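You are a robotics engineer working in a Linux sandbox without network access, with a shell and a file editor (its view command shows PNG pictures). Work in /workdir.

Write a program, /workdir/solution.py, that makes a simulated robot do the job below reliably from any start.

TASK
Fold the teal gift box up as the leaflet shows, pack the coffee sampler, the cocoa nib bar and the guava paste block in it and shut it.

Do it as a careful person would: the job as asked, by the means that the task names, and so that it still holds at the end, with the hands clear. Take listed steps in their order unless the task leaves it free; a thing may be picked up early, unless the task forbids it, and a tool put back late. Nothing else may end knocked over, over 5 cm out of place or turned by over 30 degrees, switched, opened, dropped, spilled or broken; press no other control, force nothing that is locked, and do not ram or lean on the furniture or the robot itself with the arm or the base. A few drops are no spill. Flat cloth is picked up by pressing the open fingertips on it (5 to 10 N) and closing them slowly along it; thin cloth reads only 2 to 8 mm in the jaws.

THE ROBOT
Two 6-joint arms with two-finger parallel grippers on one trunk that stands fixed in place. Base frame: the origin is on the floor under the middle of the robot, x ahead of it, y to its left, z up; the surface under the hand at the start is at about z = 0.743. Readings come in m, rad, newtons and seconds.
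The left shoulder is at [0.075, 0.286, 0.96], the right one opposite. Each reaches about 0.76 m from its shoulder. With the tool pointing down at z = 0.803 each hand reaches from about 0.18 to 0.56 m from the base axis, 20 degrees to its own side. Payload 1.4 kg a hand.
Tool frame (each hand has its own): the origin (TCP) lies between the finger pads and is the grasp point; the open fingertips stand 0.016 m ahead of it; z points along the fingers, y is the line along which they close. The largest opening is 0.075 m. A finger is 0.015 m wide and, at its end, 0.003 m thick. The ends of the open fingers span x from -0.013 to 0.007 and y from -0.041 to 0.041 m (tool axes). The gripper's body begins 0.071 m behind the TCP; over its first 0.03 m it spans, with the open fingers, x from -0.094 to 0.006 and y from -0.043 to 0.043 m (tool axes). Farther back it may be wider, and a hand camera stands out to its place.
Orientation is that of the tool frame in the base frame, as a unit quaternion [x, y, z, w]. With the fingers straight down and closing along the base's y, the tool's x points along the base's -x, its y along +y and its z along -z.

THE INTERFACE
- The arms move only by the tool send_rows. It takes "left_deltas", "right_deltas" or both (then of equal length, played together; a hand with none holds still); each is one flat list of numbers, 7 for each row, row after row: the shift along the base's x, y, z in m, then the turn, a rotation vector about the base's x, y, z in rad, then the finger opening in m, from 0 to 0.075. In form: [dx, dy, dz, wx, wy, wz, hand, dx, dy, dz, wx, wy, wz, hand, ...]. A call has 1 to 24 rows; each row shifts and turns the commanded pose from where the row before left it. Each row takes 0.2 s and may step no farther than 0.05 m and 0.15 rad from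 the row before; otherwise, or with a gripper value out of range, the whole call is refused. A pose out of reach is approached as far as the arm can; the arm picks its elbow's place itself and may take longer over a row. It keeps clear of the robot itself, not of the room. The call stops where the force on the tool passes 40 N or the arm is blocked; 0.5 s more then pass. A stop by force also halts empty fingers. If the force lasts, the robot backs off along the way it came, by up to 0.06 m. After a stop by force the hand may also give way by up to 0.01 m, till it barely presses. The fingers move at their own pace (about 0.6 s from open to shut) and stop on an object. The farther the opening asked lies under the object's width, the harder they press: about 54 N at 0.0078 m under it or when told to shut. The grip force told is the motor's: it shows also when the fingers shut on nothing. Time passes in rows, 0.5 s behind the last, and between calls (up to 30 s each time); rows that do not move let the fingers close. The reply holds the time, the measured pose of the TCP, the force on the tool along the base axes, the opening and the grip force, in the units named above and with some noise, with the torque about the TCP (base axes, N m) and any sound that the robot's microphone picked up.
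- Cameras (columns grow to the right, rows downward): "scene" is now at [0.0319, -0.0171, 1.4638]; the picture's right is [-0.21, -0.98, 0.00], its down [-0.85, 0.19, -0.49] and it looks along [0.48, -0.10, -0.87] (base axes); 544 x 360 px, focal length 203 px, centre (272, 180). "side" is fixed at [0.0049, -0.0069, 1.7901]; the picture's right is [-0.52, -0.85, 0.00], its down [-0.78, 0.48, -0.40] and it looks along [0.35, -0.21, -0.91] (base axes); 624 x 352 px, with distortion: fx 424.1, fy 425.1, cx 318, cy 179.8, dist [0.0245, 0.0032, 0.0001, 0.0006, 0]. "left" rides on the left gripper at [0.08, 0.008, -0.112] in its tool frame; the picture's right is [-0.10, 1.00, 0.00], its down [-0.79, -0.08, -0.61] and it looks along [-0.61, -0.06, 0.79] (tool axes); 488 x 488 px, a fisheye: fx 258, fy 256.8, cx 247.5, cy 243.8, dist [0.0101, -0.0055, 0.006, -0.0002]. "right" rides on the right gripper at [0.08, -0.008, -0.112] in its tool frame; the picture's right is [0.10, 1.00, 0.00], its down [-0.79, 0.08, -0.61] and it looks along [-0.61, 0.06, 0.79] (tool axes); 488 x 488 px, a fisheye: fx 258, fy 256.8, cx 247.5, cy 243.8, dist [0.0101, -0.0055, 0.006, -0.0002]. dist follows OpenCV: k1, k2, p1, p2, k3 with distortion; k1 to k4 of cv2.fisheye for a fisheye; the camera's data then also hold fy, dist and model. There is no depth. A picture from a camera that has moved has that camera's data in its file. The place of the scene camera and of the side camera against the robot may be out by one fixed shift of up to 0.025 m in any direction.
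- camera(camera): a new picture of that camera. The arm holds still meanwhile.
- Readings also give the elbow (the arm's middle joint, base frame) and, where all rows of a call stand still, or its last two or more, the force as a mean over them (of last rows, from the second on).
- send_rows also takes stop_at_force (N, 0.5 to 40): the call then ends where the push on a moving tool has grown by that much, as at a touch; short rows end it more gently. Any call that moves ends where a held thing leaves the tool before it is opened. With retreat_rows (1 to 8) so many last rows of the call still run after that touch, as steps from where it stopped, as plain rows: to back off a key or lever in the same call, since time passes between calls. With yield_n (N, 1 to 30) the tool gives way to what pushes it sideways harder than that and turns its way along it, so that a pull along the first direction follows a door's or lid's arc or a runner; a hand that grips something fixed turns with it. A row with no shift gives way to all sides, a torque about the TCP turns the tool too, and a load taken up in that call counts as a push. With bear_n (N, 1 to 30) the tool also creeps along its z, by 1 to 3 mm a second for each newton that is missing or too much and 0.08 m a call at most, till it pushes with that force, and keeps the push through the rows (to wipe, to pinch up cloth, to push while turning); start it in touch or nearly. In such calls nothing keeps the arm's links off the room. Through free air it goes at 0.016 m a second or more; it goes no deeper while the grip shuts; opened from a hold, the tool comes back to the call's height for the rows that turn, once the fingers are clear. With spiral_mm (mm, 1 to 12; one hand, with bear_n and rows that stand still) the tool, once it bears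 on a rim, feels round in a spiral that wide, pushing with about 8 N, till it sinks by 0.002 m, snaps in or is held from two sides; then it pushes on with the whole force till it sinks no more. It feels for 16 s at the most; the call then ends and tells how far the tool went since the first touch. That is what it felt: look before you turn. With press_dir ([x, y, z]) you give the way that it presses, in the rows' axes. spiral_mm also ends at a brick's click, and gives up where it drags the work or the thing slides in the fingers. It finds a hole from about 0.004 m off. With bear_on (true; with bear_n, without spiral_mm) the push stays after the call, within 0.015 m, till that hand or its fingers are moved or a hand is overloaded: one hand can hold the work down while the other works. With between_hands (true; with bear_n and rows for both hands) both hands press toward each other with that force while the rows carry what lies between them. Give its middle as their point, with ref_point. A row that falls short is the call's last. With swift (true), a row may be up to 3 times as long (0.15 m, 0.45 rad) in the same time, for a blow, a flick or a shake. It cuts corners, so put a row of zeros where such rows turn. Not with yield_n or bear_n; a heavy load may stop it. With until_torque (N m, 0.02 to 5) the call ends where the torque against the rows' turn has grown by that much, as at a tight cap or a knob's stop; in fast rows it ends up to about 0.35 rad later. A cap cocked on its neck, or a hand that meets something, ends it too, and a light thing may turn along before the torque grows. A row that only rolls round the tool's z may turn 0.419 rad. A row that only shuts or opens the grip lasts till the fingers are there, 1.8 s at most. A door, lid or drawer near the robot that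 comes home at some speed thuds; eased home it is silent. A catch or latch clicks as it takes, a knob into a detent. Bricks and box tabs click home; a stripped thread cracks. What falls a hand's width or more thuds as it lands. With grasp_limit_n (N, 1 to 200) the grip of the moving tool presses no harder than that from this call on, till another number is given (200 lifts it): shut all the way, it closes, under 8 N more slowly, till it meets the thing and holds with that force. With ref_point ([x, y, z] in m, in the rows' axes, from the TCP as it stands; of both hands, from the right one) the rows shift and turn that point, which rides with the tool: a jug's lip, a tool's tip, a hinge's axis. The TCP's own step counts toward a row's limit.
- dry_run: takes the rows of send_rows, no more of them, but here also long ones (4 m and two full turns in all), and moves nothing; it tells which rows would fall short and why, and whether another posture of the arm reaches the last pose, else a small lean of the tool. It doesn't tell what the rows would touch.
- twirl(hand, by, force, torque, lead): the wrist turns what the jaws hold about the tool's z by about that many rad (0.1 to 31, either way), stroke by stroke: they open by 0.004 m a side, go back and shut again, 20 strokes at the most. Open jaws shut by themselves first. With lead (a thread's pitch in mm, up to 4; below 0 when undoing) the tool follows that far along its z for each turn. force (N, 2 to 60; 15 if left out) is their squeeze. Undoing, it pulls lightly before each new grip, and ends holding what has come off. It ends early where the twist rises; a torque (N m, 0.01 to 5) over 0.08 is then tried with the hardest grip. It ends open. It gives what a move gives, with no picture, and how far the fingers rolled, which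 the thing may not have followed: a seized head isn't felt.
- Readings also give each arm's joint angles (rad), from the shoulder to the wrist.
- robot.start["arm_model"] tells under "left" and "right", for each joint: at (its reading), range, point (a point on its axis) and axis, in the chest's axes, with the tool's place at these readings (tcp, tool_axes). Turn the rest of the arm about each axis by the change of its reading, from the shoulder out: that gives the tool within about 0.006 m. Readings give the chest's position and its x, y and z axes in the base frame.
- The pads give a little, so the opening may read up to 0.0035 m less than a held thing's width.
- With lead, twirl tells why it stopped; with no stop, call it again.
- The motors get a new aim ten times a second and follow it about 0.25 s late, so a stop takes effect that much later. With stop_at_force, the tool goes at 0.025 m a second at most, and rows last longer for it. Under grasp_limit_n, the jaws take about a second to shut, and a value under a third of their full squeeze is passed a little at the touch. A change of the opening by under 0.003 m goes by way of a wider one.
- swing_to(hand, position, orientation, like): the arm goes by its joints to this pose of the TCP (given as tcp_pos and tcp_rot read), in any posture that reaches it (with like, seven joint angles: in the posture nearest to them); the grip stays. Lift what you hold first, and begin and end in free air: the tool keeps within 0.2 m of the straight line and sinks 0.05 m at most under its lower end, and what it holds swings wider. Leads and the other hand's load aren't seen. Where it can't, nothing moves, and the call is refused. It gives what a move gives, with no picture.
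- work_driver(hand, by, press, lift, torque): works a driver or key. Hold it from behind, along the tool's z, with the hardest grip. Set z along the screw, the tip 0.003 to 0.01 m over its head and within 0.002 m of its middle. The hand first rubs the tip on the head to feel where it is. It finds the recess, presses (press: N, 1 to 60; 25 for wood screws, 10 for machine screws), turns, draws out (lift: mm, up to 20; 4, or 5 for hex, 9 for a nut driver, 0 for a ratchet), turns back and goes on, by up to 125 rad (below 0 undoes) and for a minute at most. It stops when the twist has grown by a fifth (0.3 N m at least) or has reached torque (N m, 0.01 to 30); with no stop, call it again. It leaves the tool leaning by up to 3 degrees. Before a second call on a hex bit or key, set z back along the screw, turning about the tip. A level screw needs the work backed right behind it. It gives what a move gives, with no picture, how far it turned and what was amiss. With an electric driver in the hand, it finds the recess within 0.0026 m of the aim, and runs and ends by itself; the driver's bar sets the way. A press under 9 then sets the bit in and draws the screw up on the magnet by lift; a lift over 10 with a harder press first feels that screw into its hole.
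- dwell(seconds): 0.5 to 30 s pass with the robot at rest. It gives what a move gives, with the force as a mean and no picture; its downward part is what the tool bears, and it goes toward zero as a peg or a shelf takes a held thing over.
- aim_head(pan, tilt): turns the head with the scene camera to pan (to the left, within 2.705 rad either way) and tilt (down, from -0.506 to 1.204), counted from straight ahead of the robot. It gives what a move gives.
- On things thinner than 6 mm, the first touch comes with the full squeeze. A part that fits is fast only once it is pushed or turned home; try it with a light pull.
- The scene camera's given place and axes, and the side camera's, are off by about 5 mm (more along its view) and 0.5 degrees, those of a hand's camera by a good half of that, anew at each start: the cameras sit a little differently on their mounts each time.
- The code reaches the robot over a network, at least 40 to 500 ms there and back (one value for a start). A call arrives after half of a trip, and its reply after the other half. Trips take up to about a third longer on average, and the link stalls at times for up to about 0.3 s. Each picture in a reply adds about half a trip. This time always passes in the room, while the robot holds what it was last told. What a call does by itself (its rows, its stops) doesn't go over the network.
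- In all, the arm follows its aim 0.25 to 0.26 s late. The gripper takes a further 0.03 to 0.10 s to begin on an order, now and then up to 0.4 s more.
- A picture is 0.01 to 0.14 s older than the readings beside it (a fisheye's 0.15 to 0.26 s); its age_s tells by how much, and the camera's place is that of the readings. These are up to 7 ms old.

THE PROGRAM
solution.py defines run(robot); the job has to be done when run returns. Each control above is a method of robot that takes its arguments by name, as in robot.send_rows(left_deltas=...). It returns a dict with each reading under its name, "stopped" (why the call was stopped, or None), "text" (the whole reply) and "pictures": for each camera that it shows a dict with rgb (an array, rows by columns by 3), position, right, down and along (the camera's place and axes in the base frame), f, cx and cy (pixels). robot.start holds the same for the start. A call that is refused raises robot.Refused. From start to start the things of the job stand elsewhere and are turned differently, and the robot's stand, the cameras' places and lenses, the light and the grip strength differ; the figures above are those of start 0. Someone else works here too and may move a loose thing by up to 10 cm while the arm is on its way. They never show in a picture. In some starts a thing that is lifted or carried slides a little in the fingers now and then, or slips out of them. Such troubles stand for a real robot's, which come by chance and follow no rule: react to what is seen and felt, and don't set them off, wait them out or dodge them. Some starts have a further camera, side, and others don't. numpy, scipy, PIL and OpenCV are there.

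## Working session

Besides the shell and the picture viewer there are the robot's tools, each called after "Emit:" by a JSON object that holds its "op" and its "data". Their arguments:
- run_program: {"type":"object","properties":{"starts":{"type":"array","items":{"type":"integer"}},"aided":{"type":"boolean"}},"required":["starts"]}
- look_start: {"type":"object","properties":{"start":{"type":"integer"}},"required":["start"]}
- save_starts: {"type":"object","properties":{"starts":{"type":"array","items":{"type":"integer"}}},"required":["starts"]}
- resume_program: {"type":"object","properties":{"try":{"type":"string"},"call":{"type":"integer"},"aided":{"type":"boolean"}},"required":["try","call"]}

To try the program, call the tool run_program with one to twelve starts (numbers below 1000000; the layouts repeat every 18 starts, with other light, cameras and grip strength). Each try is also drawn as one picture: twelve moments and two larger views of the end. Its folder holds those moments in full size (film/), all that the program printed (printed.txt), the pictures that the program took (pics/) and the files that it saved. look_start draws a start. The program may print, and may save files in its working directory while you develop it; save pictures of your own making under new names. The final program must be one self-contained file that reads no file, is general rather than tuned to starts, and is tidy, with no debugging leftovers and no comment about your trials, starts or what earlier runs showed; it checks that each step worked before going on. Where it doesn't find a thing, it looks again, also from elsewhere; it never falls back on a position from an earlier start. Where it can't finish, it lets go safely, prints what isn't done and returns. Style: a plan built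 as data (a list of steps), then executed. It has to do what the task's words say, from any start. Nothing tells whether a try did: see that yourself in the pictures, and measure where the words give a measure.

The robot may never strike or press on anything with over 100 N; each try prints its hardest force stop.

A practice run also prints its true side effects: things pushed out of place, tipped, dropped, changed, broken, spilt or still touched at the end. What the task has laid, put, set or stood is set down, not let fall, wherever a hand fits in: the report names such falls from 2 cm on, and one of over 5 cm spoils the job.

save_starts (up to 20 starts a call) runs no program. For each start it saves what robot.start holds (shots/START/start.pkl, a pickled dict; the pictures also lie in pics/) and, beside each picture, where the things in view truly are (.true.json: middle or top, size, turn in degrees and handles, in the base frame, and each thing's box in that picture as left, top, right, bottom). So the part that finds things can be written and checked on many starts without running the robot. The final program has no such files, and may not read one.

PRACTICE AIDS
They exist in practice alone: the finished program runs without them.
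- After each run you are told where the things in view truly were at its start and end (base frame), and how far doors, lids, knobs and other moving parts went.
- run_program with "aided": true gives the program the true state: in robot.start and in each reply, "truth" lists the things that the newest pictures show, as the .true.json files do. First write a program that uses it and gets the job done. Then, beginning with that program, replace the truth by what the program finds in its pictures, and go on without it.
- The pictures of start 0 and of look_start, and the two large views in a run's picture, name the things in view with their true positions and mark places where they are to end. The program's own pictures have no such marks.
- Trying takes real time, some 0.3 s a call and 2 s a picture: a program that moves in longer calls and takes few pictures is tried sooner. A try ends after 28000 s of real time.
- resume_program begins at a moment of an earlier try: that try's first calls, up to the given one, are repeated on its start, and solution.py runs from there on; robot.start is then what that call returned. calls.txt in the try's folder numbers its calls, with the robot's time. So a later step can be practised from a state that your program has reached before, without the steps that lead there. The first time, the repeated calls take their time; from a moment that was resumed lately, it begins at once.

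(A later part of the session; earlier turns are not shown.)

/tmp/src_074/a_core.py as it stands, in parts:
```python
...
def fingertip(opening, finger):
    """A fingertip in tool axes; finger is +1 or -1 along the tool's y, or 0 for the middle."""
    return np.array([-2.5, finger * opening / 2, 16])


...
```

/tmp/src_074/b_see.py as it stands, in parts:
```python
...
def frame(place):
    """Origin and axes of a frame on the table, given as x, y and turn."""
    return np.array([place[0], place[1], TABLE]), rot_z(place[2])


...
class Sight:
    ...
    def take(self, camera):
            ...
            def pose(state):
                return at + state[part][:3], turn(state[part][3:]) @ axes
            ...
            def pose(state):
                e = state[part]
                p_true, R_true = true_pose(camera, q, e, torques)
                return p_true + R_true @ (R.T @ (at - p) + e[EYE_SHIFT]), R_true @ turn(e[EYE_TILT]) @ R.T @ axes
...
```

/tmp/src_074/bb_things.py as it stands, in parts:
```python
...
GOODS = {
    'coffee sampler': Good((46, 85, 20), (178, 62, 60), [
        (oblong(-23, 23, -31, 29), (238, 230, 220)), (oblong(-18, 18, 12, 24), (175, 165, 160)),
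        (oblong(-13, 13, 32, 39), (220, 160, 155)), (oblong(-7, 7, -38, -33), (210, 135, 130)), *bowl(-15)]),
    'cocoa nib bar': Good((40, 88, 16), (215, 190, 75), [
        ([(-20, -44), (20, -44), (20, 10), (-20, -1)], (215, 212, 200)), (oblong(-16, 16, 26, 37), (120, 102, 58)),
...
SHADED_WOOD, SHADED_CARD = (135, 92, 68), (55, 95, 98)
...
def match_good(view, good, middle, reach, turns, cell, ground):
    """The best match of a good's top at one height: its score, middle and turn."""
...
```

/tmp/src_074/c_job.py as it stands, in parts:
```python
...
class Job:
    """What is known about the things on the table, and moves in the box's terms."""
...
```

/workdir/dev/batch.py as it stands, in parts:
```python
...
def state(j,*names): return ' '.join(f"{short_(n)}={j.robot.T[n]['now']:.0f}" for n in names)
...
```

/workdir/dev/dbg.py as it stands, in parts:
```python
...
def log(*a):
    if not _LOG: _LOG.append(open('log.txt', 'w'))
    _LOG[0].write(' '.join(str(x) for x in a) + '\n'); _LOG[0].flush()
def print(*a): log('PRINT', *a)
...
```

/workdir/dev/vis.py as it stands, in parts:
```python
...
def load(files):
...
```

View /workdir/pics/b.png

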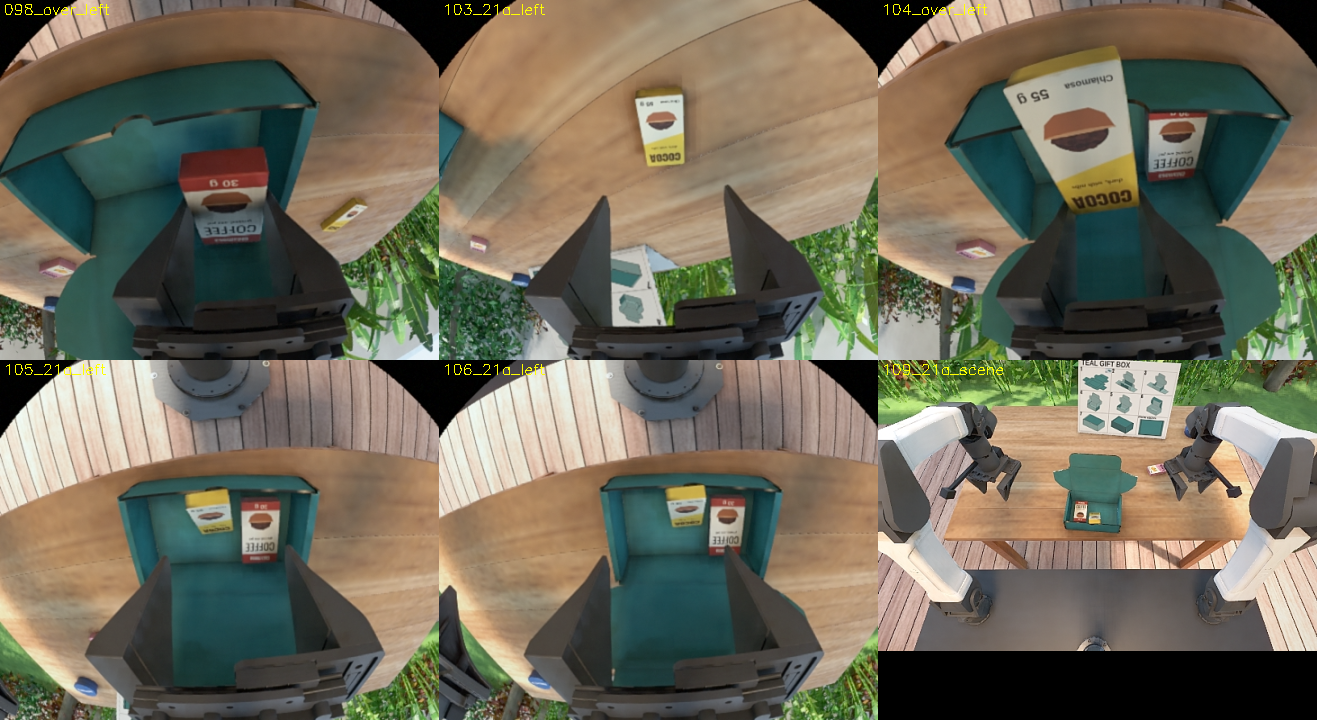

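```bash
cd /workdir/src; cat bb_things.py; sed -n 135,300p b_see.py; cd ../runs; python3 - <<'E'
import pickle,glob,numpy as np
from scipy.spatial.transform import Rotation as Ro
np.set_printoptions(precision=0,suppress=True)
for f in sorted(glob.glob('07[14]_start*/shot*over*')):
    d=pickle.load(open(f,'rb')); h=f.split('_')[-1][:-4]
    p=np.array(d[h+'_tcp_pos'])*1e3; R=Ro.from_quat(d[h+'_tcp_rot']).as_matrix()
    g=[t for t in d['truth'] if t['name'] in('coffee sampler','cocoa nib bar','guava paste block') and t['centre'][2]>.79]
    for t in g: print(f[:19],t['name'][:5],np.array(t['centre'])*1e3-p,t['yaw'],t['tilt'])
E
```

```text
# ---------------------------------------------------------------- the goods and the table

def oval(x, y, across, along, first=0, last=360):
    angles = np.linspace(first, last, 16)
    return np.c_[x + across * cos(angles), y + along * sin(angles)]


def bowl(y):
    return [(oval(0, y, 14, 13, 180), (160, 95, 70)), (oval(0, y, 12, 9, 0, 180), (80, 60, 58))]


# A good's width, length and height, its colour, and the patches of the print on its top.
Good = namedtuple('Good', 'size colour print')
GOODS = {
    'coffee sampler': Good((46, 85, 20), (178, 62, 60), [
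        (oblong(-23, 23, -31, 29), (238, 230, 220)), (oblong(-18, 18, 12, 24), (175, 165, 160)),
        (oblong(-13, 13, 32, 39), (220, 160, 155)), (oblong(-7, 7, -38, -33), (210, 135, 130)), *bowl(-15)]),
    'cocoa nib bar': Good((40, 88, 16), (215, 190, 75), [
        ([(-20, -44), (20, -44), (20, 10), (-20, -1)], (215, 212, 200)), (oblong(-16, 16, 26, 37), (120, 102, 58)),
        (oblong(-16, 16, -40, -36), (165, 163, 155)), *bowl(-16)]),
    'guava paste block': Good((42, 70, 17), (215, 138, 160), [
        ([(-21, -35), (21, -35), (21, 9), (-21, 0)], (218, 210, 192)), (oblong(-17, 17, 19, 31), (135, 85, 98)),
        (oblong(-16, 16, -32, -27), (172, 165, 150)), (oval(-4, -15, 8.5, 8.5), (232, 155, 55)),
        (oval(6, -12, 7, 7), (232, 155, 55))])}
SHADED_WOOD, SHADED_CARD = (135, 92, 68), (55, 95, 98)


def shades(rgb):
    """Brightness and two colour differences, which the light only shifts."""
    red, green, blue = np.log(rgb + 12).transpose(2, 0, 1)
    return cv2.GaussianBlur(np.dstack([(red + green + blue) / 3, 1.6 * (red - green), 1.2 * (green - blue)]), (0, 0), 1)


def sketch(good, cell, ground, gain):
    """A good's top as it looks from above, with a border of the ground's colour; in strong light it burns out."""
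    half = np.round((np.array(good.size[:2]) + 6) / cell) * cell / 2
    image = np.full((*np.int32(half[::-1] * 8), 3), ground, np.float32)
    width, length = good.size[0] / 2, good.size[1] / 2
    for outline, colour in [(oblong(-width, width, -length, length), good.colour), *good.print]:
        cv2.fillPoly(image, [np.int32((outline + half) * 4)], colour)
    image = np.minimum(image * gain + 1.4 * np.maximum(image * gain - 255, 0).mean(2, keepdims=True), 255)
    return shades(cv2.resize(image, tuple(np.int32(np.round(2 * half / cell))), interpolation=cv2.INTER_AREA))


def match_good(view, good, middle, reach, turns, cell, ground):
    """The best match of a good's top at one height: its score, middle and turn."""
    templates = [sketch(good, cell, ground, gain) for gain in (1, 1.35, 1.8)]
    n = int(reach / cell)
    u, v = np.meshgrid(*[(np.arange(-n, n + size) - (size - 1) / 2) * cell for size in templates[0].shape[1::-1]])
    best = (-1, middle, 0)
    for angle in turns:
        A = rot_z(angle)[:, :2]
        patch = shades(view.sample(view.rgb, view.project(middle + np.dstack([u, v]) @ A.T)))
        match = np.max([cv2.matchTemplate(patch, template, cv2.TM_CCOEFF_NORMED) for template in templates], 0)
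        i, j = np.unravel_index(match.argmax(), match.shape)
        if match[i, j] > best[0]:
            best = (match[i, j], middle + A @ [j - n, i - n] * cell, angle)
    return best


def find_good(view, name, around, reach, in_box=False):
    """How well a good is seen near a spot, and its place; the score is 0 where another good fits better."""
    middle = np.r_[around[:2], TABLE + 3 * in_box + GOODS[name].size[2]]
    ground = SHADED_CARD if in_box else SHADED_WOOD
    _, middle, angle = match_good(view, GOODS[name], middle, reach, range(0, 360, 12), 4, ground)
    score, middle, angle = match_good(view, GOODS[name], middle, 6, angle + np.arange(-9, 10, 1.5), 2, ground)
    rival = max(match_good(view, GOODS[other], middle, 10, [angle], 2, ground)[0] for other in GOODS if other != name)
    return score * (score > rival), np.r_[middle[:2], angle]


def table_map(view, x, y):
    """Where the table shows bare wood and where paper, on a grid of places."""
    rgb = view.sample(view.rgb, view.project(np.stack([x, y, np.full_like(x, TABLE)], -1))) + 5
    warmth, light = np.log(rgb[..., 0] / rgb[..., 2]), rgb.sum(2)
    warm = warmth > 0.3
    usual, level = np.median(warmth[warm]), np.median(light[warm])
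    wood = (np.abs(warmth - usual) < 0.25) & (light > 0.4 * level) & (light < 1.7 * level)
    return wood, (warmth < usual - 0.3) & (rgb[..., 0] > 0.75 * rgb[..., 1]) & (light > 0.9 * level)


def find_leaflet(view):
    """How far ahead the leaflet stands."""
    x, y = np.meshgrid(np.arange(300.0, 1000, 4), np.arange(-300.0, 300, 4))
    paper = cv2.morphologyEx(np.uint8(table_map(view, x, y)[1]), cv2.MORPH_CLOSE, np.ones((5, 5)))
    paper = cv2.morphologyEx(paper, cv2.MORPH_OPEN, np.ones((27, 3)), borderValue=0)
    return x[(paper > 0) & (np.abs(y) < 110)].min(initial=x.max())
        """How well a shape covers the teal of the views and lies along their edges."""
        posed, total = self.posed(shape), 0
        for view in views:
            _, pixels, normals, shows = self.seen(view, shape, posed)
            cover = np.zeros(view.teal.shape, np.uint8)
            for outline in np.split(np.int32(np.clip(pixels, -2000, 2000) * 8), self.firsts):
                cv2.fillPoly(cover, [outline], 1, shift=3)
            across = pixels[shows, None] + normals[shows, None] * np.array([[-2.0], [2.0]])
            if len(across):
                colours, teal = view.sample(view.rgb, across), view.sample(view.teal, across)[:, 0]
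                contrast = np.abs(colours[:, 0] - colours[:, 1]).sum(1) / (colours.sum((1, 2)) + 60)
                total += ((np.minimum(contrast / 0.08, 1) - 0.35) * (teal > 0.06)).sum()
            total += cv2.mean(view.votes, cover)[0] * cv2.countNonZero(cover) / 40
        return total


CARD = Card()


def search_blank(view):
    """The flat blank's rough place, from matching its shape to the table as seen from above."""
    cell, size = 6, 55
    x, y = np.meshgrid(np.arange(-200, 1000, cell), np.arange(-700, 700, cell))
    votes = view.sample(view.votes, view.project(np.stack([x, y, np.full_like(x, TABLE)], -1)))
    best = (-np.inf, None)
    for yaw in range(-180, 180, 3):
        shape = np.zeros((2 * size + 1,) * 2, np.float32)
        for _, _, _, outline in PANELS.values():
            cv2.fillPoly(shape, [np.int32(np.round(outline @ rot_z(yaw)[:2, :2].T / cell + size))], 1)
        shape = 2 * shape - cv2.dilate(shape, np.ones((9, 9)))
        match = cv2.matchTemplate(votes, shape, cv2.TM_CCORR) / np.abs(shape).sum()
        i, j = np.unravel_index(match.argmax(), match.shape)
        if match[i, j] > best[0]:
            best = (match[i, j], np.array([x[i + size, j + size], y[i + size, j + size], yaw], float))
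    return best


def find_edges(view, pixels, normals, reach, outline_only):
    """How far along each normal the clearest edge of something teal lies, and where there is one."""
    offsets = np.arange(-reach - 3, reach + 3.01, 0.5)
    across = pixels[:, None] + offsets[:, None] * normals[:, None]
    colours, teal = view.sample(view.rgb, across), view.sample(view.teal, across)
    inner, outer = colours[:, 4:-8], colours[:, 8:-4]
    contrast = np.abs(inner - outer).sum(2) / (colours.sum(2).mean(1)[:, None] * 2 + 60)
    wood = teal[:, 12:] < -0.04
    valid = (teal[:, :-12] > 0.07) & (colours[:, 12:].sum(2) > 0) & (wood | (not outline_only))
    k = (contrast * valid * np.exp(-(offsets[6:-6] / reach) ** 2)).argmax(1).clip(1, contrast.shape[1] - 2)
    rows = np.arange(len(k))
    before, peak, after = (contrast[rows, k + d] for d in (-1, 0, 1))
    found = valid[rows, k] & (peak > 0.025) & (peak >= np.maximum(before, after) * 0.97)
    shift = np.clip(0.25 * (after - before) / np.maximum(2 * peak - before - after, 1e-6), -0.5, 0.5)
    return offsets[6 + k] + shift, found * np.where(wood[rows, k], 1, 0.3)


class Sight:
    """Keeps the box's shape and the errors of the arms and cameras, as one Kalman filter."""

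    PART = {'box': slice(0, 19), 'scene': slice(19, 25), 'left': slice(25, 47), 'right': slice(47, 69)}
    JITTER = [1.0] * 3 + [0.004] * 3

    def __init__(self, arms):
        self.arms = arms
        self.state = np.r_[np.zeros(25), ARM_USUAL, ARM_USUAL]
        self.spread = np.diag(np.r_[np.ones(19), [13] * 3, [0.008] * 3, ARM_SPREAD, ARM_SPREAD]) ** 2
        self.shape, self.place = self.state[:19], self.state[:3]
        arms.errors = {h: self.state[self.PART[h]] for h in HANDS}

    @property
    def folds(self):
        return dict(zip(FOLDS, self.shape[3:]))

    def expect(self, folds):
        self.shape[3:] = [folds.get(name, angle) for name, angle in self.folds.items()]

    def take(self, camera):
        data, part = self.arms.robot.camera(camera=camera)['pictures'][camera], self.PART[camera]
        at, axes = np.array(data['position']) * 1e3, np.array([data['right'], data['down'], data['along']], float).T
        if camera == 'scene':
            def pose(state):
                return at + state[part][:3], turn(state[part][3:]) @ axes
        else:
            p, R = self.arms.reading(camera)
            q = inverse(camera, p, R)[0]
            torques = weight_torques(camera, q)

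            def pose(state):
                e = state[part]
                p_true, R_true = true_pose(camera, q, e, torques)
                return p_true + R_true @ (R.T @ (at - p) + e[EYE_SHIFT]), R_true @ turn(e[EYE_TILT]) @ R.T @ axes
        return View(data, pose, self.state)

    def doubt(self, mm, deg, folds):
        """Forgets how well the box's shape was known."""
        self.spread[:19] = self.spread[:, :19] = 0
        self.spread[:19, :19] = np.diag([mm, mm, deg, *[folds.get(name, 0.2) for name in FOLDS]]) ** 2

    def search(self, views, starts):
        """Climbs from each of some shapes to the one that agrees best with the views."""
        spread = np.sqrt(np.diag(self.spread)[:19])
        grain = np.array([1, 1, 0.5] + [1 if name in ('back', 'lid') else 2 for name in FOLDS])
        results = []
        for start in starts:
            def merit(shape):
                return CARD.agreement(views, shape) - 4 * np.log1p(((shape - start) / spread) ** 2).sum()

            shape, best = start, merit(start)
            for size, count in ((20, 0), (8, 2), (4, 1), (3, 8), (2, 1), (1, 1)):
                for i in np.flatnonzero((spread >= size * grain / 2)[:19 if count else 3]):
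                    span = count if i > 2 and spread[i] > 10 else 1
                    for _ in range(6):
                        trials = [shape + np.eye(19)[i] * size * grain[i] * k for k in range(-span, span + 1) if k]
                        trials = [np.r_[t[:3], np.clip(t[3:], *FOLD_RANGE)] for t in trials]
                        score, trial = max(((merit(t), t) for t in trials), key=lambda r: r[0])
                        if score <= best:
                            break
                        best, shape, span = score, trial, 1
            results.append((best, shape))
        return max(results, key=lambda r: r[0])[1]

    def fit(self, views, shape, reaches, learn=False):
        """Lays the edges of a shape on those in the views. False if too few of them fit."""
        n = len(self.state)
        usual = np.r_[self.state, np.zeros(6 * len(views))]
        prior = np.diag(np.r_[np.ones(n), np.tile(self.JITTER, len(views))] ** -2.0)
        prior[:n, :n] = np.linalg.inv(self.spread)
        state = np.r_[shape, usual[19:]]
        steering = []
        for v, view in enumerate(views):
            at, axes = view.pose(self.state)
            nudged = [view.pose(self.state + d) for d in np.eye(n) * 1e-4]
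            H = np.array([np.r_[p - at, turn_of(R @ axes.T)] for p, R in nudged]).T / 1e-4
            steering.append(np.c_[H, np.eye(6, 6 * len(views), 6 * v)])
        for reach in reaches:
            posed = CARD.posed(state[:19])
            moves = np.stack([CARD.posed(state[:19] + d)[2] - posed[2] for d in np.eye(19) * 0.01], 2) / 0.01
            rows = []
            for v, view in enumerate(views):
                (at, axes), jitter = view.pose(state[:n]), state[n + 6 * v:][:6]
                view.at, view.axes = at + jitter[:3], turn(jitter[3:]) @ axes
                points, pixels, normals, shows = CARD.seen(view, state[:19], posed)
                miss, weight = find_edges(view, pixels, normals, reach, reach > 6)
                slope = np.stack([((view.project(points, d) - pixels) * normals).sum(1) for d in np.eye(6) * 1e-4], 1) / 1e-4
                J = slope @ steering[v]
                J[:, :19] = -np.einsum('ni,nij->nj', slope[:, :3], moves)
                rows.append(np.c_[J, miss, weight * np.where(CARD.crease < 0, 1, 0.4)][shows & (weight > 0)])
            rows = np.vstack(rows)
            J, miss, trust, step = rows[:, :-2], rows[:, -2], rows[:, -1], np.zeros(len(state))
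            for _ in range(6):
                weight = 0.5 * trust / (1 + ((miss - J @ step) / max(reach / 4, 0.8)) ** 2) ** 2
                information = J.T @ (J * weight[:, None]) + prior
                step = np.linalg.solve(information, J.T @ (weight * miss) - prior @ (state - usual))
            state = state + step
        good = trust @ (np.abs(miss - J @ step) < 1)
        self.note = (round(good), round(good / (trust.sum() + 1e-9), 2), round(CARD.agreement(views, state[:19])))  #D
        if good < 25 or good < 0.55 * trust.sum():
            return False
        keep = n if learn else 19
        self.state[:keep] = state[:keep]
        if learn:
            self.spread = np.linalg.inv(information)[:n, :n]
        return True
071_start36/shot097 coffe [ 15.   2. -12.] 92.0 9
071_start36/shot103 cocoa [ 12.   1. -17.] -92.0 5
071_start36/shot109 guava [12.  2. -8.] -95.0 9
071_start44/shot102 coffe [ 14.  11. -19.] 89.0 9
071_start44/shot108 cocoa [ 18.   8. -16.] -94.0 1
071_start44/shot114 guava [ 16. -10. -15.] 84.0 9
071_start49/shot111 coffe [ 11.  -6. -11.] 90.0 11
071_start49/shot117 cocoa [ 8. -9. -7.] -93.0 3
071_start49/shot123 guava [ 16. -11. -14.] 84.0 10
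074_start58/shot092 coffe [14.  3. -9.] -82.0 9
074_start58/shot098 cocoa [ -4.  -2. -10.] -85.0 3
074_start58/shot104 guava [ 11.  -0. -11.] 90.0 8
074_start59/shot110 coffe [ 15.  -1. -11.] 97.0 12
074_start59/shot116 cocoa [14. -6. -8.] 93.0 0
074_start59/shot122 guava [  5.   2. -13.] -89.0 9
074_start60/shot101 coffe [15.  1. -9.] 95.0 9
074_start60/shot107 cocoa [10. -2. -9.] 90.0 3
074_start60/shot113 guava [ 15.  -8. -14.] 89.0 9
074_start61/shot101 coffe [ 12.   4. -11.] 98.0 9
074_start61/shot107 cocoa [ 14.   1. -11.] -86.0 1
074_start61/shot113 guava [ 16.  -3. -17.] -84.0 9
074_start63/shot095 coffe [ 12.   8. -14.] 93.0 9
074_start63/shot101 cocoa [ 12.   9. -16.] 90.0 1
074_start63/shot107 guava [ 14.  -7. -10.] -93.0 9
074_start69/shot103 coffe [ 14.   4. -12.] 93.0 9
074_start69/shot109 cocoa [ 11.   3. -15.] 89.0 1
074_start69/shot115 guava [ 12. -11. -14.] -93.0 9
074_start70/shot098 coffe [ 12.   0. -14.] -88.0 9
074_start70/shot104 cocoa [-45.  -8.  -7.] -85.0 1
074_start71/shot103 coffe [ 13.   0. -13.] 93.0 9
074_start71/shot109 cocoa [ 12.  -1. -11.] -90.0 1
074_start71/shot115 guava [  8.  -4. -10.] 88.0 9
```

```bash
cd /workdir/runs; for s in 59 60 63 64 66; do echo "#### $s"; grep -B5 -A9 'TROUBLE.*missed' 074_start$s/log.txt | grep -v 'every row' | cut -c1-170; done
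```

```text
#### 59
== 1a lay the coffee sampler ready call 29 t=48
  spot coffe 0.93 [307. 297.  82.] true[297 297  10  82]
  38 grip l[332  37   5] g0 F[-1 -1  1] box[333 -39 -77] 
PRINT   trouble: the hand missed the coffee sampler
TROUBLE Trouble('the hand missed the coffee sampler') ['set_aside:1037']
  38 exc l[332  37   5] g0 F[-1 -1  1] box[333 -39 -77] 
  39 exc r[288 -89 167] g75 F[0 0 1] box[333 -39 -77] 
== 1b lay the coffee sampler ready call 51 t=78
  spot coffe 0.94 [274. 385.  81.] true[263 383  10  81]
  spot coffe 0.95 [272. 386.  81.] true[263 383  10  81]
  64 grip l[428  23   4] g45 F[ 1 -2  2] box[333 -39 -77] 
aside Hold(hand='left', twist=180, nod=-10, lean=0) {'spot': (380, 375.0)}
#### 60
== 3a lay the guava paste block ready call 33 t=57
  spot guava 0.93 [ 332. -274.    4.] true[ 334 -274    8    5]
  42 grip r[360 -28   4] g0 F[ 1 -1  0] box[ 444   65 -103] 
PRINT   trouble: the hand missed the guava paste block
TROUBLE Trouble('the hand missed the guava paste block') ['set_aside:1037']
  42 exc l[269 -94 170] g75 F[ 1 -3  0] box[ 444   65 -103] 
  43 exc r[360 -28   4] g0 F[ 1 -1  0] box[ 444   65 -103] 
== 3b lay the guava paste block ready call 55 t=97
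  spot guava 0.92 [ 419. -303.   20.] true[ 420 -302    8   19]
  spot guava 0.95 [ 420. -299.   20.] true[ 420 -302    8   19]
  69 grip r[357  58   4] g42 F[-1  0  1] box[ 444   65 -103] 
aside Hold(hand='right', twist=180, nod=20, lean=0) {'spot': (410, -375.0)}
#### 63
== 1a lay the coffee sampler ready call 29 t=50
  spot coffe 0.92 [395. 322. 144.] true[400 327  10 143]
  38 grip l[325  43   8] g0 F[ 0 -3  1] box[366  -4 -89] 
PRINT   trouble: the hand missed the coffee sampler
TROUBLE Trouble('the hand missed the coffee sampler') ['set_aside:1037']
  38 exc l[325  43   8] g0 F[ 0 -3  1] box[366  -4 -89] 
  39 exc r[300 -27 168] g75 F[-1 -1  0] box[366  -4 -89] 
== 1b lay the coffee sampler ready call 51 t=85
  spot coffe 0.91 [418. 419. 146.] true[422 423  10 146]
  spot coffe 0.92 [421. 419. 146.] true[422 423  10 146]
  64 grip l[423  70   8] g45 F[ 2 -4  0] box[366  -4 -89] 
aside Hold(hand='left', twist=180, nod=20, lean=0) {'spot': (410, 410.0)}
#### 64
== 3a lay the guava paste block ready call 47 t=71
  spot guava 0.88 [ 225. -299.  308.] true[ 217 -305    8  -53]
  56 grip r[321  13  16] g0 F[0 0 6] box[ 294   -3 -106] 
PRINT   trouble: the hand missed the guava paste block
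TROUBLE Trouble('the hand missed the guava paste block') ['set_aside:1037']
  56 exc l[291 -74 170] g75 F[-1  2  1] box[ 294   -3 -106] 
  57 exc r[321  13  16] g0 F[0 0 6] box[ 294   -3 -106] 
== 3b lay the guava paste block ready call 69 t=100
  spot guava 0.85 [ 214. -290.  309.] true[ 207 -295    8  -51]
  !75 t=106 right hand out of reach, approached as far as the arm can: row 2 (row 2: the arm would meet the robot's body; 
  80 grip r[307   1   6] g44 F[-1 -1  5] box[ 294   -3 -106] 
aside Hold(hand='right', twist=12, nod=-10, lean=15) {'spot': (380, -375.0)}
  spot guava 0.95 [ 376. -373.  268.] true[ 369 -383    8  -93]
#### 66
== 1a lay the coffee sampler ready call 29 t=48
  spot coffe 0.93 [234. 322.  32.] true[235 320  10  31]
  38 grip l[ 105 -216    7] g0 F[0 2 0] box[ 356  123 -124] 
PRINT   trouble: the hand missed the coffee sampler
TROUBLE Trouble('the hand missed the coffee sampler') ['set_aside:1037']
  38 exc l[ 105 -216    7] g0 F[0 2 0] box[ 356  123 -124] 
  39 exc r[321 188 169] g75 F[-1  0  1] box[ 356  123 -124] 
== 1b lay the coffee sampler ready call 51 t=79
  spot coffe 0.94 [277. 398.  30.] true[278 398  10  29]
  !56 t=84 left hand would fall short: row 1, 2, 3, 4 (row 1: joint 6 at its end (1 is at the shoulder); short by 0.054 m
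  !57 t=84 left hand would fall short: row 1, 2, 3, 4 (row 1: joint 6 at its end (1 is at the shoulder); short by 0.057 m
  spot coffe 0.91 [276. 400.  30.] true[278 398  10  29]
```

```bash
cd /workdir/runs; for s in 58 59 60 61 63 71; do echo "#### $s"; sed -n '/^== 25a/,/^== 27a/p' 074_start$s/log.txt | grep -E 'wing[0-9]|top|look|front wall' | cut -c1-120; done; grep -h '^gauge' 074_start69/log.txt | cut -c1-200
```

```text
#### 58
  650 front wall r[ 42 -61  40] g2 F[0 3 0] box[359   1 -93] RW=47
  655 wing66 l[105  27 136] g60 F[-4  5 -3] box[359   1 -93] LW=69
  656 wing82 l[ 94  25 135] g60 F[-3  5 -3] box[359   1 -93] LW=82 tuck=75
  657 wing98 l[ 81  28 134] g56 F[-3  4 -1] box[359   1 -93] LW=100
  658 wing112 l[ 74  30 132] g50 F[-2  2  1] box[359   1 -93] LW=110
  660 top l[ 55  51 133] g18 F[-3 -3  2] box[360   0 -93] LW=154
 look (348, 0.85, 1224) [359.   1. -94.] err[-1.  -0.4  0. ] LW=98(92) RT=90(82) RI=90(98)
  678 front wall l[ 41 -62  39] g2 F[0 1 0] box[361  -1 -94] LW=92
  683 wing66 r[105  28 132] g60 F[ 4  4 -1] box[361  -1 -94] RW=68
  684 wing82 r[ 94  26 133] g60 F[ 5  7 -5] box[361  -1 -94] RW=82
  685 wing98 r[ 82  28 134] g56 F[ 3  5 -2] box[361  -1 -94] RW=96
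  686 wing112 r[ 74  32 134] g50 F[ 3 -1  2] box[361  -1 -94] lid=-3 RW=107
  688 top r[ 54  52 134] g17 F[ 4 -2  1] box[361   0 -93] lid=2 RW=154
 look (326, 0.85, 1250) [362.   2. -93.] err[ 0.8 -0.6 -0.8] RW=96(92) RT=90(82) RI=90(98)
#### 59
  810 front wall r[ 41 -61  40] g2 F[-1  2  0] box[342  -3 -90] RW=48
  815 wing66 l[104  29 135] g60 F[-4  5 -4] box[342  -3 -90] LW=72
  816 wing82 l[ 93  27 134] g60 F[-4  4 -2] box[342  -3 -90] LW=84 tuck=79
  817 wing98 l[ 83  29 134] g56 F[-3  3 -2] box[342  -3 -90] LW=97
  818 wing112 l[ 75  32 133] g50 F[-3  5 -2] box[342  -3 -90] LW=108
  820 top l[ 54  53 134] g17 F[-3 -4  0] box[343  -4 -90] LW=156
 look (371, 0.85, 1188) [350.  -2. -90.] err[-0.4  0.2 -0.6] LW=95(93)
  835 front wall l[ 41 -59  41] g3 F[-2 -3  1] box[343  -4 -90] LW=93
  840 wing66 r[105  27 134] g60 F[ 3  4 -2] box[344  -4 -90] RW=72
  841 wing82 r[ 95  26 133] g60 F[ 4  4 -2] box[344  -4 -90] RW=84
  842 wing98 r[ 82  27 133] g56 F[ 5  5 -3] box[344  -4 -90] RW=100
  843 wing112 r[ 74  31 133] g50 F[ 2  4 -2] box[344  -4 -90] RW=111
  846 top r[ 52  49 134] g17 F[0 1 3] box[344  -4 -90] lid=3 RW=159
 look (368, 0.87, 1193) [351.  -1. -90.] err[-0.7  1.  -0.6] RW=99(94)
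#### 60
  695 front wall l[ 43 -61  40] g2 F[0 0 0] box[368  -2 -91] back=87 LW=49 lid=-0
 look (367, 0.89, 1116) [350.   2. -89.] err[-0.   0.5 -0.1] 
  708 front wall r[ 40 -62  40] g2 F[ 2 -2  1] box[353   0 -89] RW=48
  714 wing66 l[105  27 132] g60 F[-5  4 -2] box[353   0 -89] LW=71
  715 wing82 l[ 93  27 133] g60 F[-3  4 -2] box[353   0 -89] LW=85 tuck=75
  716 wing98 l[ 83  29 133] g56 F[-3  5 -3] box[353   0 -89] LW=98
  717 wing112 l[ 74  31 132] g50 F[-2  4 -3] box[353   0 -89] LW=111
  719 top l[ 53  51 134] g18 F[-3 -4  2] box[354   0 -89] LW=157 lid=3
 look (325, 0.84, 1137) [350.   1. -89.] err[-0.5  0.2 -0.7] LW=97(94)
  736 front wall l[ 40 -61  39] g2 F[-3 -3  1] box[355  -1 -89] LW=94 lid=-0
  740 wing66 r[103  29 135] g60 F[ 3  2 -2] box[356  -1 -89] RW=74
  741 wing82 r[ 94  30 134] g60 F[ 3  3 -4] box[356  -1 -89] RW=84
  742 wing98 r[ 82  32 133] g56 F[ 4  5 -3] box[356  -1 -89] RW=98
  743 wing112 r[ 74  35 134] g50 F[ 3  4 -3] box[356  -1 -89] RW=108
  745 top r[ 56  55 134] g17 F[ 4 -4  1] box[357   0 -88] RW=154
 look (359, 0.86, 1098) [353.   2. -88.] err[-0.   0.9 -0.5] tuck=70(75) RW=96(92)
#### 61
  713 front wall r[ 42 -63  39] g3 F[-1  0  0] box[360  -3 -92] RW=49
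  718 wing66 l[104  27 135] g60 F[-2  2 -4] box[360  -3 -92] LW=71
  719 wing82 l[ 93  27 134] g60 F[-3  3 -2] box[360  -3 -92] LW=84 tuck=73
  720 wing98 l[ 82  28 134] g56 F[-5  4 -2] box[360  -3 -92] LW=99
  721 wing112 l[ 74  31 134] g50 F[-3  3 -2] box[360  -3 -92] LW=111
  725 top l[ 52  50 133] g17 F[ 1 -5  2] box[361  -4 -93] LW=158
 look (364, 0.85, 1180) [358.  -3. -93.] err[ 0.7 -0.8 -0.2] LW=97(94) RT=90(84) RI=90(96)
  740 front wall l[ 43 -62  39] g2 F[-3 -2  1] box[361  -4 -92] LW=94
  745 wing66 r[105  27 132] g60 F[ 3  4 -2] box[362  -5 -92] RW=69
  746 wing82 r[ 94  25 133] g60 F[ 4  3 -2] box[362  -5 -92] RW=82
  747 wing98 r[ 83  28 133] g56 F[ 2  2 -1] box[362  -5 -92] RW=96
  748 wing112 r[ 74  31 133] g50 F[ 3  4 -2] box[362  -5 -92] RW=108
  751 top r[ 53  51 134] g17 F[ 2  6 -1] box[362  -4 -92] RW=156
 look (363, 0.88, 1188) [359.  -2. -92.] err[0.1 0.4 0.4] RW=96(93) RT=90(84) RI=90(96)
#### 63
  673 front wall r[ 41 -62  40] g3 F[ 2 -4  1] box[369   3 -90] RW=48
  678 wing66 l[104  28 134] g60 F[-4  4 -2] box[369   3 -90] LW=71
  679 wing82 l[ 94  28 134] g60 F[-3  6 -3] box[369   3 -90] LW=82 tuck=75
  680 wing98 l[ 83  29 133] g56 F[-4  5 -1] box[369   3 -90] LW=97
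  681 wing112 l[ 74  34 133] g50 F[-5  8 -4] box[369   3 -90] LW=110
  684 top l[ 53  52 134] g16 F[-1  4 -2] box[369   3 -91] LW=157 lid=4
 look (330, 0.83, 1091) [360.  -1. -91.] err[ 0.3 -0.2  0.3] LW=91(89) LT=90(82) LI=90(97)
  701 front wall l[ 43 -62  37] g2 F[ 0  0 -1] box[370   2 -91] LW=89 lid=0
  705 wing66 r[105  29 133] g60 F[ 4  5 -2] box[370   2 -91] RW=68
  706 wing82 r[ 93  29 133] g60 F[ 5  7 -5] box[370   2 -91] RW=82
  707 wing98 r[ 83  30 133] g56 F[4 5 0] box[370   2 -91] RW=94
  708 wing112 r[ 74  32 133] g50 F[ 1 -1 -2] box[370   2 -91] RW=107
  711 top r[ 52  54 134] g17 F[0 3 1] box[370   3 -90] RW=156
 look (346, 0.84, 1081) [361.   1. -90.] err[-0.1  1.1 -0.4] tuck=69(74) LT=90(82) LI=90(97) RW=95(92)
#### 71
  731 front wall r[ 41 -59  40] g2 F[-1  3  0] box[360   0 -90] back=86 RW=48
  736 wing66 l[105  27 132] g60 F[ 1 -2 -1] box[360   0 -90] LW=72
  737 wing82 l[ 94  28 132] g60 F[-1  1 -1] box[360   0 -90] LW=84 tuck=75
  738 wing98 l[ 83  29 133] g56 F[-4  6 -3] box[360   0 -90] LW=96
  739 wing112 l[ 74  32 132] g49 F[-4  3 -2] box[360   0 -90] LW=108
  741 top l[ 54  53 133] g17 F[-3 -4  0] box[361  -1 -91] LW=156
 look (380, 0.87, 1027) [361.  -3. -91.] err[-0.7 -0.9  0.8] tuck=70(75) LW=98(93) RT=90(80) RI=90(99)
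  760 front wall l[ 43 -62  38] g3 F[1 0 3] box[359  -1 -90] LW=93
  767 wing66 r[103  25 131] g60 F[ 4  7 -3] box[359  -1 -90] RW=73
  768 wing82 r[ 94  26 132] g60 F[ 4  5 -2] box[359  -1 -90] RW=84
  769 wing98 r[ 84  28 133] g56 F[ 5  6 -4] box[359  -1 -90] RW=97
  770 wing112 r[ 74  32 133] g50 F[ 4  5 -2] box[359  -1 -90] RW=110
  773 top r[ 53  50 134] g17 F[ 4  7 -2] box[360   0 -90] lid=4 RW=157
 look (372, 0.86, 1011) [361.  -1. -90.] err[-0.6  0.3  0.8] tuck=70(75) RW=96(94) RT=90(80) RI=90(99)
gauge [-9.8  0.7 -0.1] errors [array([ 0.2, -0.3,  0.1,  0.2, -0.1, -1.8]), array([ 0.3, -0. , -0. ,  2.1,  0.6,  2.3])]
gauge [-9.2 -1.2 -0.2] errors [array([ 0.3, -0.2,  0. ,  0.1, -0.2, -1.5]), array([ 0.2, -0.1, -0.1,  2.4,  0.5,  2.1])]
```

```bash
cd /workdir/runs; for s in 58 59 60 61 63 71; do echo "#### $s"; sed -n '/^== 27a/,$p' 074_start$s/log.txt | cut -c1-150; done; sed -n '/^== 23a/,/^== 24a/p' 074_start59/log.txt | cut -c1-150
```

```text
#### 58
== 27a shut the lid call 698 t=1321
-- bring [378.   0. -90.]
  704 front wall l[ 42 -61  39] g2 F[ 1  2 -1] box[364   0 -94] 
 look (350, 0.86, 1250) [377.   2. -90.] err[-0.5  1.2  0.3] RT=90(82) RI=90(97)
  716 nipped r[  2  41 162] g29 F[ 1 -4  3] box[377  -2 -91] RW=92 tuck=136
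  717 lid15 [-5.  1.  4.] r[  1  20 154] g31 F[0 5 0] box[372  -2 -91] back=88 lid=7 tuck=140
  718 lid30 [ 1.  2. -4.] r[  2  -8 146] g30 F[-2  6  3] box[359  -2 -91] back=91 lid=11
  719 lid45 [-5. -0. -7.] r[  0 -19 128] g30 F[-2  5  3] box[358  -2 -91] lid=21 tuck=148
  720 lid58 [ 1. -1. -0.] r[ -1 -35 100] g30 F[0 1 7] box[358  -2 -91] lid=43
  721 lid68 [ 4. -0.  4.] r[  0 -42  79] g29 F[0 1 5] box[358  -2 -91] lid=61 tuck=152
  722 lid73 [4. 0. 4.] r[  0 -42  70] g30 F[0 0 3] box[357  -2 -91] lid=68
  723 low [3. 3. 7.] r[  0 -42  70] g35 F[ 0 -2  0] box[358  -1 -91] lid=66 tuck=148
 look (68, 0.81, 494) [350.   2. -91.] err[-6.9  0.8 -0.1] lid=70(66) tuck=140(154) RT=90(82) RI=90(97)
  727 landed l[45 -7 99] g0 F[-1  3  6] box[356  -2 -90] tuck=154
  728 loose l[ 50 -20  85] g0 F[0 3 5] box[353   2 -87] lid=79 tuck=139
  729 gone l[ 51 -21  84] g0 F[1 2 4] box[355   2 -84] tuck=101
  730 pressed l[ 54 -31  66] g0 F[-2 -2 14] box[349   6 -82] lid=91 tuck=93
 look (259, 0.9, 1003) [349.   8. -81.] err[-0.2 -0.1  0.3] back=91(91) lid=90(91) tuck=85(91) RT=90(82) RI=90(97)
FINISHED
end t= 1397.1
#### 59
== 27a shut the lid call 856 t=1622
-- bring [378.   0. -90.]
  863 front wall l[ 42 -61  39] g3 F[0 3 0] box[343  -4 -90] back=89 lid=0
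 look (375, 0.87, 1223) [375.  -1. -91.] err[-1.   1.6 -0.9] 
  876 nipped r[  3  39 160] g28 F[ 2 -4  2] box[367  -6 -91] RW=94 tuck=142
  877 lid15 [-3.  2.  2.] r[  2  15 156] g30 F[-2  6  2] box[357  -6 -92] lid=6
  878 lid30 [-1.  0. -5.] r[  0  -9 148] g30 F[-2  5  2] box[351  -5 -91] lid=14
  879 lid45 [-3. -1. -8.] r[ -1 -24 129] g30 F[-1  4  3] box[351  -5 -91] lid=28
  880 lid58 [ 4. -2.  1.] r[ -1 -41  98] g30 F[-2  3  6] box[351  -5 -91] lid=52 tuck=147
  881 lid68 [ 5. -1.  5.] r[ -1 -46  77] g31 F[0 0 5] box[350  -5 -91] lid=68
  882 lid73 [4. 1. 2.] r[  1 -46  71] g33 F[ 0 -2  6] box[350  -5 -91] lid=72
  883 low [8. 2. 7.] r[  1 -43  71] g33 F[ 4 -6  6] box[353  -5 -90] 
 look (93, 0.91, 442) [358.  -2. -91.] err[-2.9  0.6 -1.5] lid=67(72) tuck=140(146)
  887 landed l[ 49 -28  90] g0 F[0 2 8] box[354  -7 -90] lid=76
  888 loose l[ 50 -30  82] g0 F[1 1 4] box[354  -7 -90] lid=81 tuck=138
  889 gone l[ 52 -30  79] g0 F[1 1 4] box[354  -8 -89] tuck=96
  890 pressed l[ 58 -37  63] g0 F[-4 -4 13] box[351  -4 -88] lid=91 tuck=89
 look (231, 0.88, 1055) [359.  -2. -88.] err[ 0.1  1.4 -0.6] lid=83(82) tuck=85(97)
FINISHED
end t= 1700.6
#### 60
== 27a shut the lid call 755 t=1634
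-- bring [378.   0. -90.]
  762 front wall l[ 43 -62  40] g2 F[ 0  1 -1] box[357   0 -88] 
 look (356, 0.86, 1148) [376.  -3. -91.] err[-0.3  0.6 -1. ] 
  775 nipped r[  3  39 165] g30 F[0 2 6] box[380  -5 -91] lid=4 RW=92 tuck=131
  776 lid15 [-5.  2.  2.] r[  2  20 156] g30 F[0 2 2] box[376  -5 -90] lid=8 tuck=138
  777 lid30 [-2.  1. -2.] r[  1  -6 144] g30 F[-2  8  4] box[375  -4 -90] back=91 lid=20
  778 lid45 [ 1.  1. -4.] r[  1 -26 125] g30 F[-1  5  4] box[375  -4 -90] lid=35
  779 lid58 [4. 1. 4.] r[  1 -39  95] g30 F[1 1 8] box[375  -4 -90] lid=55
  780 lid68 [3. 0. 5.] r[  0 -42  77] g30 F[0 2 6] box[376  -3 -90] lid=67 tuck=141
  781 lid73 [3. 0. 1.] r[  0 -42  72] g32 F[ 2 -1  2] box[378  -2 -91] lid=70 tuck=138
  781 low [5. 6. 9.] r[  0 -42  72] g32 F[ 2 -1  2] box[378  -2 -91] 
 look (99, 0.9, 419) [371.  -1. -92.] err[-3.8 -0.1 -1. ] lid=70(70) tuck=140(138)
  785 landed l[ 46 -30  86] g0 F[ 0 -1  4] box[377  -3 -91] lid=80 tuck=134
  786 loose l[ 47 -30  83] g0 F[1 1 8] box[376  -2 -91] tuck=130
  787 gone l[ 52 -32  76] g0 F[1 1 3] box[376  -2 -90] lid=86 tuck=93
  788 pressed l[ 56 -38  65] g0 F[-2 -4 15] box[374   1 -90] lid=91 tuck=88
 look (246, 0.87, 937) [369.   3. -90.] err[-1.2  0.5 -0.3] back=91(91) lid=84(86) tuck=84(93)
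FINISHED
end t= 1719.8
#### 61
== 27a shut the lid call 761 t=1472
-- bring [378.   0. -90.]
  769 front wall l[ 42 -61  40] g2 F[-2  0  0] box[364  -5 -92] 
 look (347, 0.84, 1204) [375.  -3. -91.] err[-0.5  1.5  0.8] RT=90(84) RI=90(96)
  780 nipped r[  4  39 163] g29 F[ 3 -8  3] box[377  -6 -91] RW=93 tuck=134
  781 lid15 [-7.  3.  0.] r[  3  19 158] g31 F[-2  9  4] box[376  -6 -91] lid=10
  782 lid30 [-2.  2. -2.] r[  2  -8 144] g31 F[-3  8  2] box[375  -5 -90] back=91 lid=22
  783 lid45 [ 1.  2. -3.] r[  2 -28 124] g31 F[0 3 5] box[375  -5 -90] lid=38
  784 lid58 [7. 1. 9.] r[  1 -44  91] g31 F[ 0 -1  7] box[375  -4 -91] lid=62
  785 lid68 [5. 1. 5.] r[  1 -46  77] g31 F[ 1 -1  7] box[376  -3 -90] lid=70
  786 lid73 [2. 1. 2.] r[  1 -44  71] g32 F[ 0 -1  6] box[380  -1 -91] lid=74 tuck=129
  786 low [ 9. 10. 15.] r[  1 -44  71] g32 F[ 0 -1  6] box[380  -1 -91] 
 look (104, 0.91, 432) [375.   0. -91.] err[-2.5 -0.3  0.5] lid=68(74) tuck=140(129) RT=90(84) RI=90(96)
  790 landed l[ 49 -31  85] g0 F[0 1 6] box[380  -1 -90] lid=80 tuck=122
  791 loose l[ 50 -31  83] g0 F[-1  0  8] box[380  -1 -90] front=88
  792 gone l[ 55 -35  75] g0 F[ 0 -1  4] box[379   0 -90] lid=87 tuck=92
  793 pressed l[ 58 -39  63] g0 F[-3 -4 14] box[376   4 -90] lid=91 tuck=88
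 look (216, 0.85, 976) [373.   6. -90.] err[-0.1  1.   0.3] lid=88(90) tuck=85(89) RT=90(84) RI=90(96)
FINISHED
end t= 1547.7
#### 63
== 27a shut the lid call 721 t=1389
-- bring [378.   0. -90.]
  727 front wall r[ 43 -61  40] g2 F[-1  3  0] box[370   3 -90] RW=92
 look (344, 0.82, 1101) [376.  -0. -90.] err[-0.  -1.4 -0.2] tuck=69(74) LT=90(82) LI=90(97)
  741 nipped r[  5  45 163] g29 F[ 4 -9  2] box[384   4 -90] tuck=136
  742 lid15 [-5.  3.  1.] r[  3  21 157] g31 F[-2  9  3] box[384   4 -90] back=88 lid=9
  743 lid30 [-1. -0. -4.] r[  0  -5 146] g31 F[-1  6  4] box[379   7 -89] back=91 lid=18
  744 lid45 [ 3.  0. -4.] r[  0 -26 125] g31 F[-1  3  5] box[379   7 -89] lid=35
  745 lid58 [ 3. -0.  4.] r[  0 -36  95] g31 F[ 2 -2  8] box[379   7 -89] lid=55 tuck=142
  746 lid68 [2. 0. 4.] r[  0 -39  78] g31 F[ 1 -1  7] box[380   7 -89] lid=67
  747 lid73 [1. 1. 1.] r[  1 -38  72] g32 F[ 0 -1  6] box[382   8 -89] lid=70
  747 low [ 4.  6. 10.] r[  1 -38  72] g32 F[ 0 -1  6] box[382   8 -89] 
 look (65, 0.85, 431) [365.   7. -90.] err[-7.3  1.4 -1.2] back=86(91) lid=72(71) tuck=140(142) LT=90(82)
  751 landed l[ 49 -30  90] g0 F[0 2 8] box[381   7 -90] lid=77
  752 loose l[ 50 -31  83] g0 F[0 2 7] box[381   8 -90] lid=81 tuck=131
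  753 gone l[ 56 -36  73] g0 F[0 1 3] box[379  10 -88] lid=88 tuck=92
  754 pressed l[ 61 -43  62] g0 F[-4 -3 14] box[375  15 -87] lid=91 tuck=88
 look (174, 0.82, 971) [365.  13. -87.] err[-0.5  0.7 -0.4] back=92(91) lid=84(86) tuck=87(93) LT=90(82) LI=90(97)
FINISHED
end t= 1465.6
#### 71
== 27a shut the lid call 783 t=1692
-- bring [378.   0. -90.]
  789 front wall l[ 41 -60  39] g3 F[-1 -2  2] box[361  -1 -90] lid=0
 look (384, 0.87, 1061) [375.  -1. -90.] err[-0.2  1.2  0.4] tuck=70(75) RT=90(80) RI=90(99)
  803 nipped r[  3  43 163] g30 F[0 0 4] box[375  -1 -90] RW=94 tuck=137
  804 lid15 [-5.  2.  2.] r[  2  21 156] g30 F[-3  9  3] box[375  -1 -90] back=89 lid=9
  805 lid30 [-3.  2. -2.] r[  2  -3 144] g30 F[-2  7  2] box[375  -1 -90] lid=22
  806 lid45 [-1.  2. -4.] r[  2 -22 125] g30 F[-2  5  3] box[375  -1 -90] lid=37
  807 lid58 [5. 1. 4.] r[  1 -38  96] g30 F[2 1 6] box[375   0 -90] lid=58
  808 lid68 [6. 1. 7.] r[  1 -42  75] g30 F[0 0 1] box[375   1 -90] lid=72
  809 lid73 [5. 1. 4.] r[  1 -43  69] g32 F[ 0 -1  5] box[375   1 -90] lid=76
  810 low [12.  8. 15.] r[  0 -38  72] g31 F[ 0  0 -3] box[378   3 -90] 
 look (97, 0.86, 362) [373.   1. -92.] err[-5.1 -1.  -1.1] back=86(91) lid=71(74) tuck=140(140) RT=90(80) RI=90(99)
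  815 landed l[ 48 -29  88] g0 F[0 0 5] box[375   2 -91] 
  816 loose l[ 49 -30  83] g0 F[0 1 8] box[376   3 -90] lid=81 tuck=129
  817 gone l[ 53 -33  77] g0 F[1 1 4] box[375   2 -90] front=89 lid=85 tuck=95
  818 pressed l[ 59 -41  63] g0 F[-3 -3 15] box[371   7 -89] lid=91 tuck=89
 look (266, 0.9, 992) [371.   7. -89.] err[-0.5  0.4  0.1] back=91(91) lid=86(84) tuck=85(95) RT=90(80) RI=90(100)
FINISHED
end t= 1785.7
== 23a fold the tuck call 713 t=1323
-- bring [347.   0. -90.]
  718 front wall l[ 42 -60  40] g3 F[-2 -2  2] box[400   3 -86] 
 look (346, 0.83, 1011) [345.  -1. -89.] err[-0.3  1.7 -0.7] 
  733 lid l[ 59  71 142] g2 F[ 0 -1  2] box[335  -3 -91] 
  745 top r[ 24  29 149] g0 F[  6 -14  -3] box[348  -9 -89] tilt2 z0.748 tuck=127
 look (379, 0.87, 1044) [352.   1. -90.] err[-1.   1.  -0.1] tuck=59(61)
== 23b fold the tuck call 757 t=1408
  764 lid l[ 58  68 143] g2 F[ 2 -3  1] box[341  -2 -89] tuck=62
  776 top r[ 18  34 165] g0 F[-3  4  4] box[343  -3 -90] tuck=132
 look (380, 0.86, 1156) [348.  -0. -90.] err[-0.3  0.5 -0.3] tuck=75(79)
== 24a start the wings call 788 t=1471
```

```bash
cd /workdir/dev; cat > inhand.py <<'E'
import sys,pickle,glob,numpy as np
exec(''.join(open(f).read() for f in sorted(glob.glob('/workdir/src/*.py')))+open('/workdir/dev/dbg.py').read())
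import builtins; log=builtins.print
class Rb:
    def __init__(s,d): s.start=d
    def camera(s,camera): return s.start
for f in sorted(glob.glob('../runs/07[14]_start*/shot*over*')):
    d=pickle.load(open(f,'rb')); h=f.split('_')[-1][:-4]; j=Job(Rb(d)); j.sight.state[:]=d['state']
    g=[t for t in d['truth'] if t['name'] in GOODS and t['centre'][2]>.79][0]; name=g['name']; good=GOODS[name]
    p,R=j.arms.pose(h); tip=p+R@fingertip(0,0); B=frame(j.sight.place)[1]
    middle=tip+B@[0,5,min(13,good.size[2]-4)]
    view=j.sight.take(h); import time; t=time.time()
    score,found,ang=match_good(view,good,middle,60,[j.sight.place[2]+a+b for a in (0,180) for b in (-8,0,8)],3,SHADED_CARD)
    log(f[8:27],name[:5],round(score,2),(B.T@(found-middle))[:2].round(),'true',round(g['centre'][0]*1e3-d[h+'_tcp_pos'][0]*1e3-12),round(time.time()-t,2))
E
python3 inhand.py
```

```text
071_start36/shot097 coffe 0.5 [-3. -3.] true 3 0.03
071_start36/shot103 cocoa 0.46 [  0. -21.] true 0 0.02
071_start36/shot109 guava 0.63 [0. 0.] true 0 0.02
071_start44/shot102 coffe 0.48 [ -1. -12.] true 2 0.02
071_start44/shot108 cocoa 0.69 [-0.  6.] true 6 0.02
071_start44/shot114 guava 0.7 [0. 3.] true 4 0.02
071_start49/shot111 coffe 0.4 [ -4. -13.] true -1 0.02
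071_start49/shot117 cocoa 0.53 [-3. -3.] true -4 0.02
071_start49/shot123 guava 0.64 [-0. -3.] true 4 0.02Traceback (most recent call last):
  File "/workdir/dev/inhand.py", line 9, in <module>
    g=[t for t in d['truth'] if t['name'] in GOODS and t['centre'][2]>.79][0]; name=g['name']; good=GOODS[name]
      ~~~~~~~~~~~~~~~~~~~~~~~~~~~~~~~~~~~~~~~~~~~~~~~~~~~~~~~~~~~~~~~~~~~~^^^
IndexError: list index out of range
```

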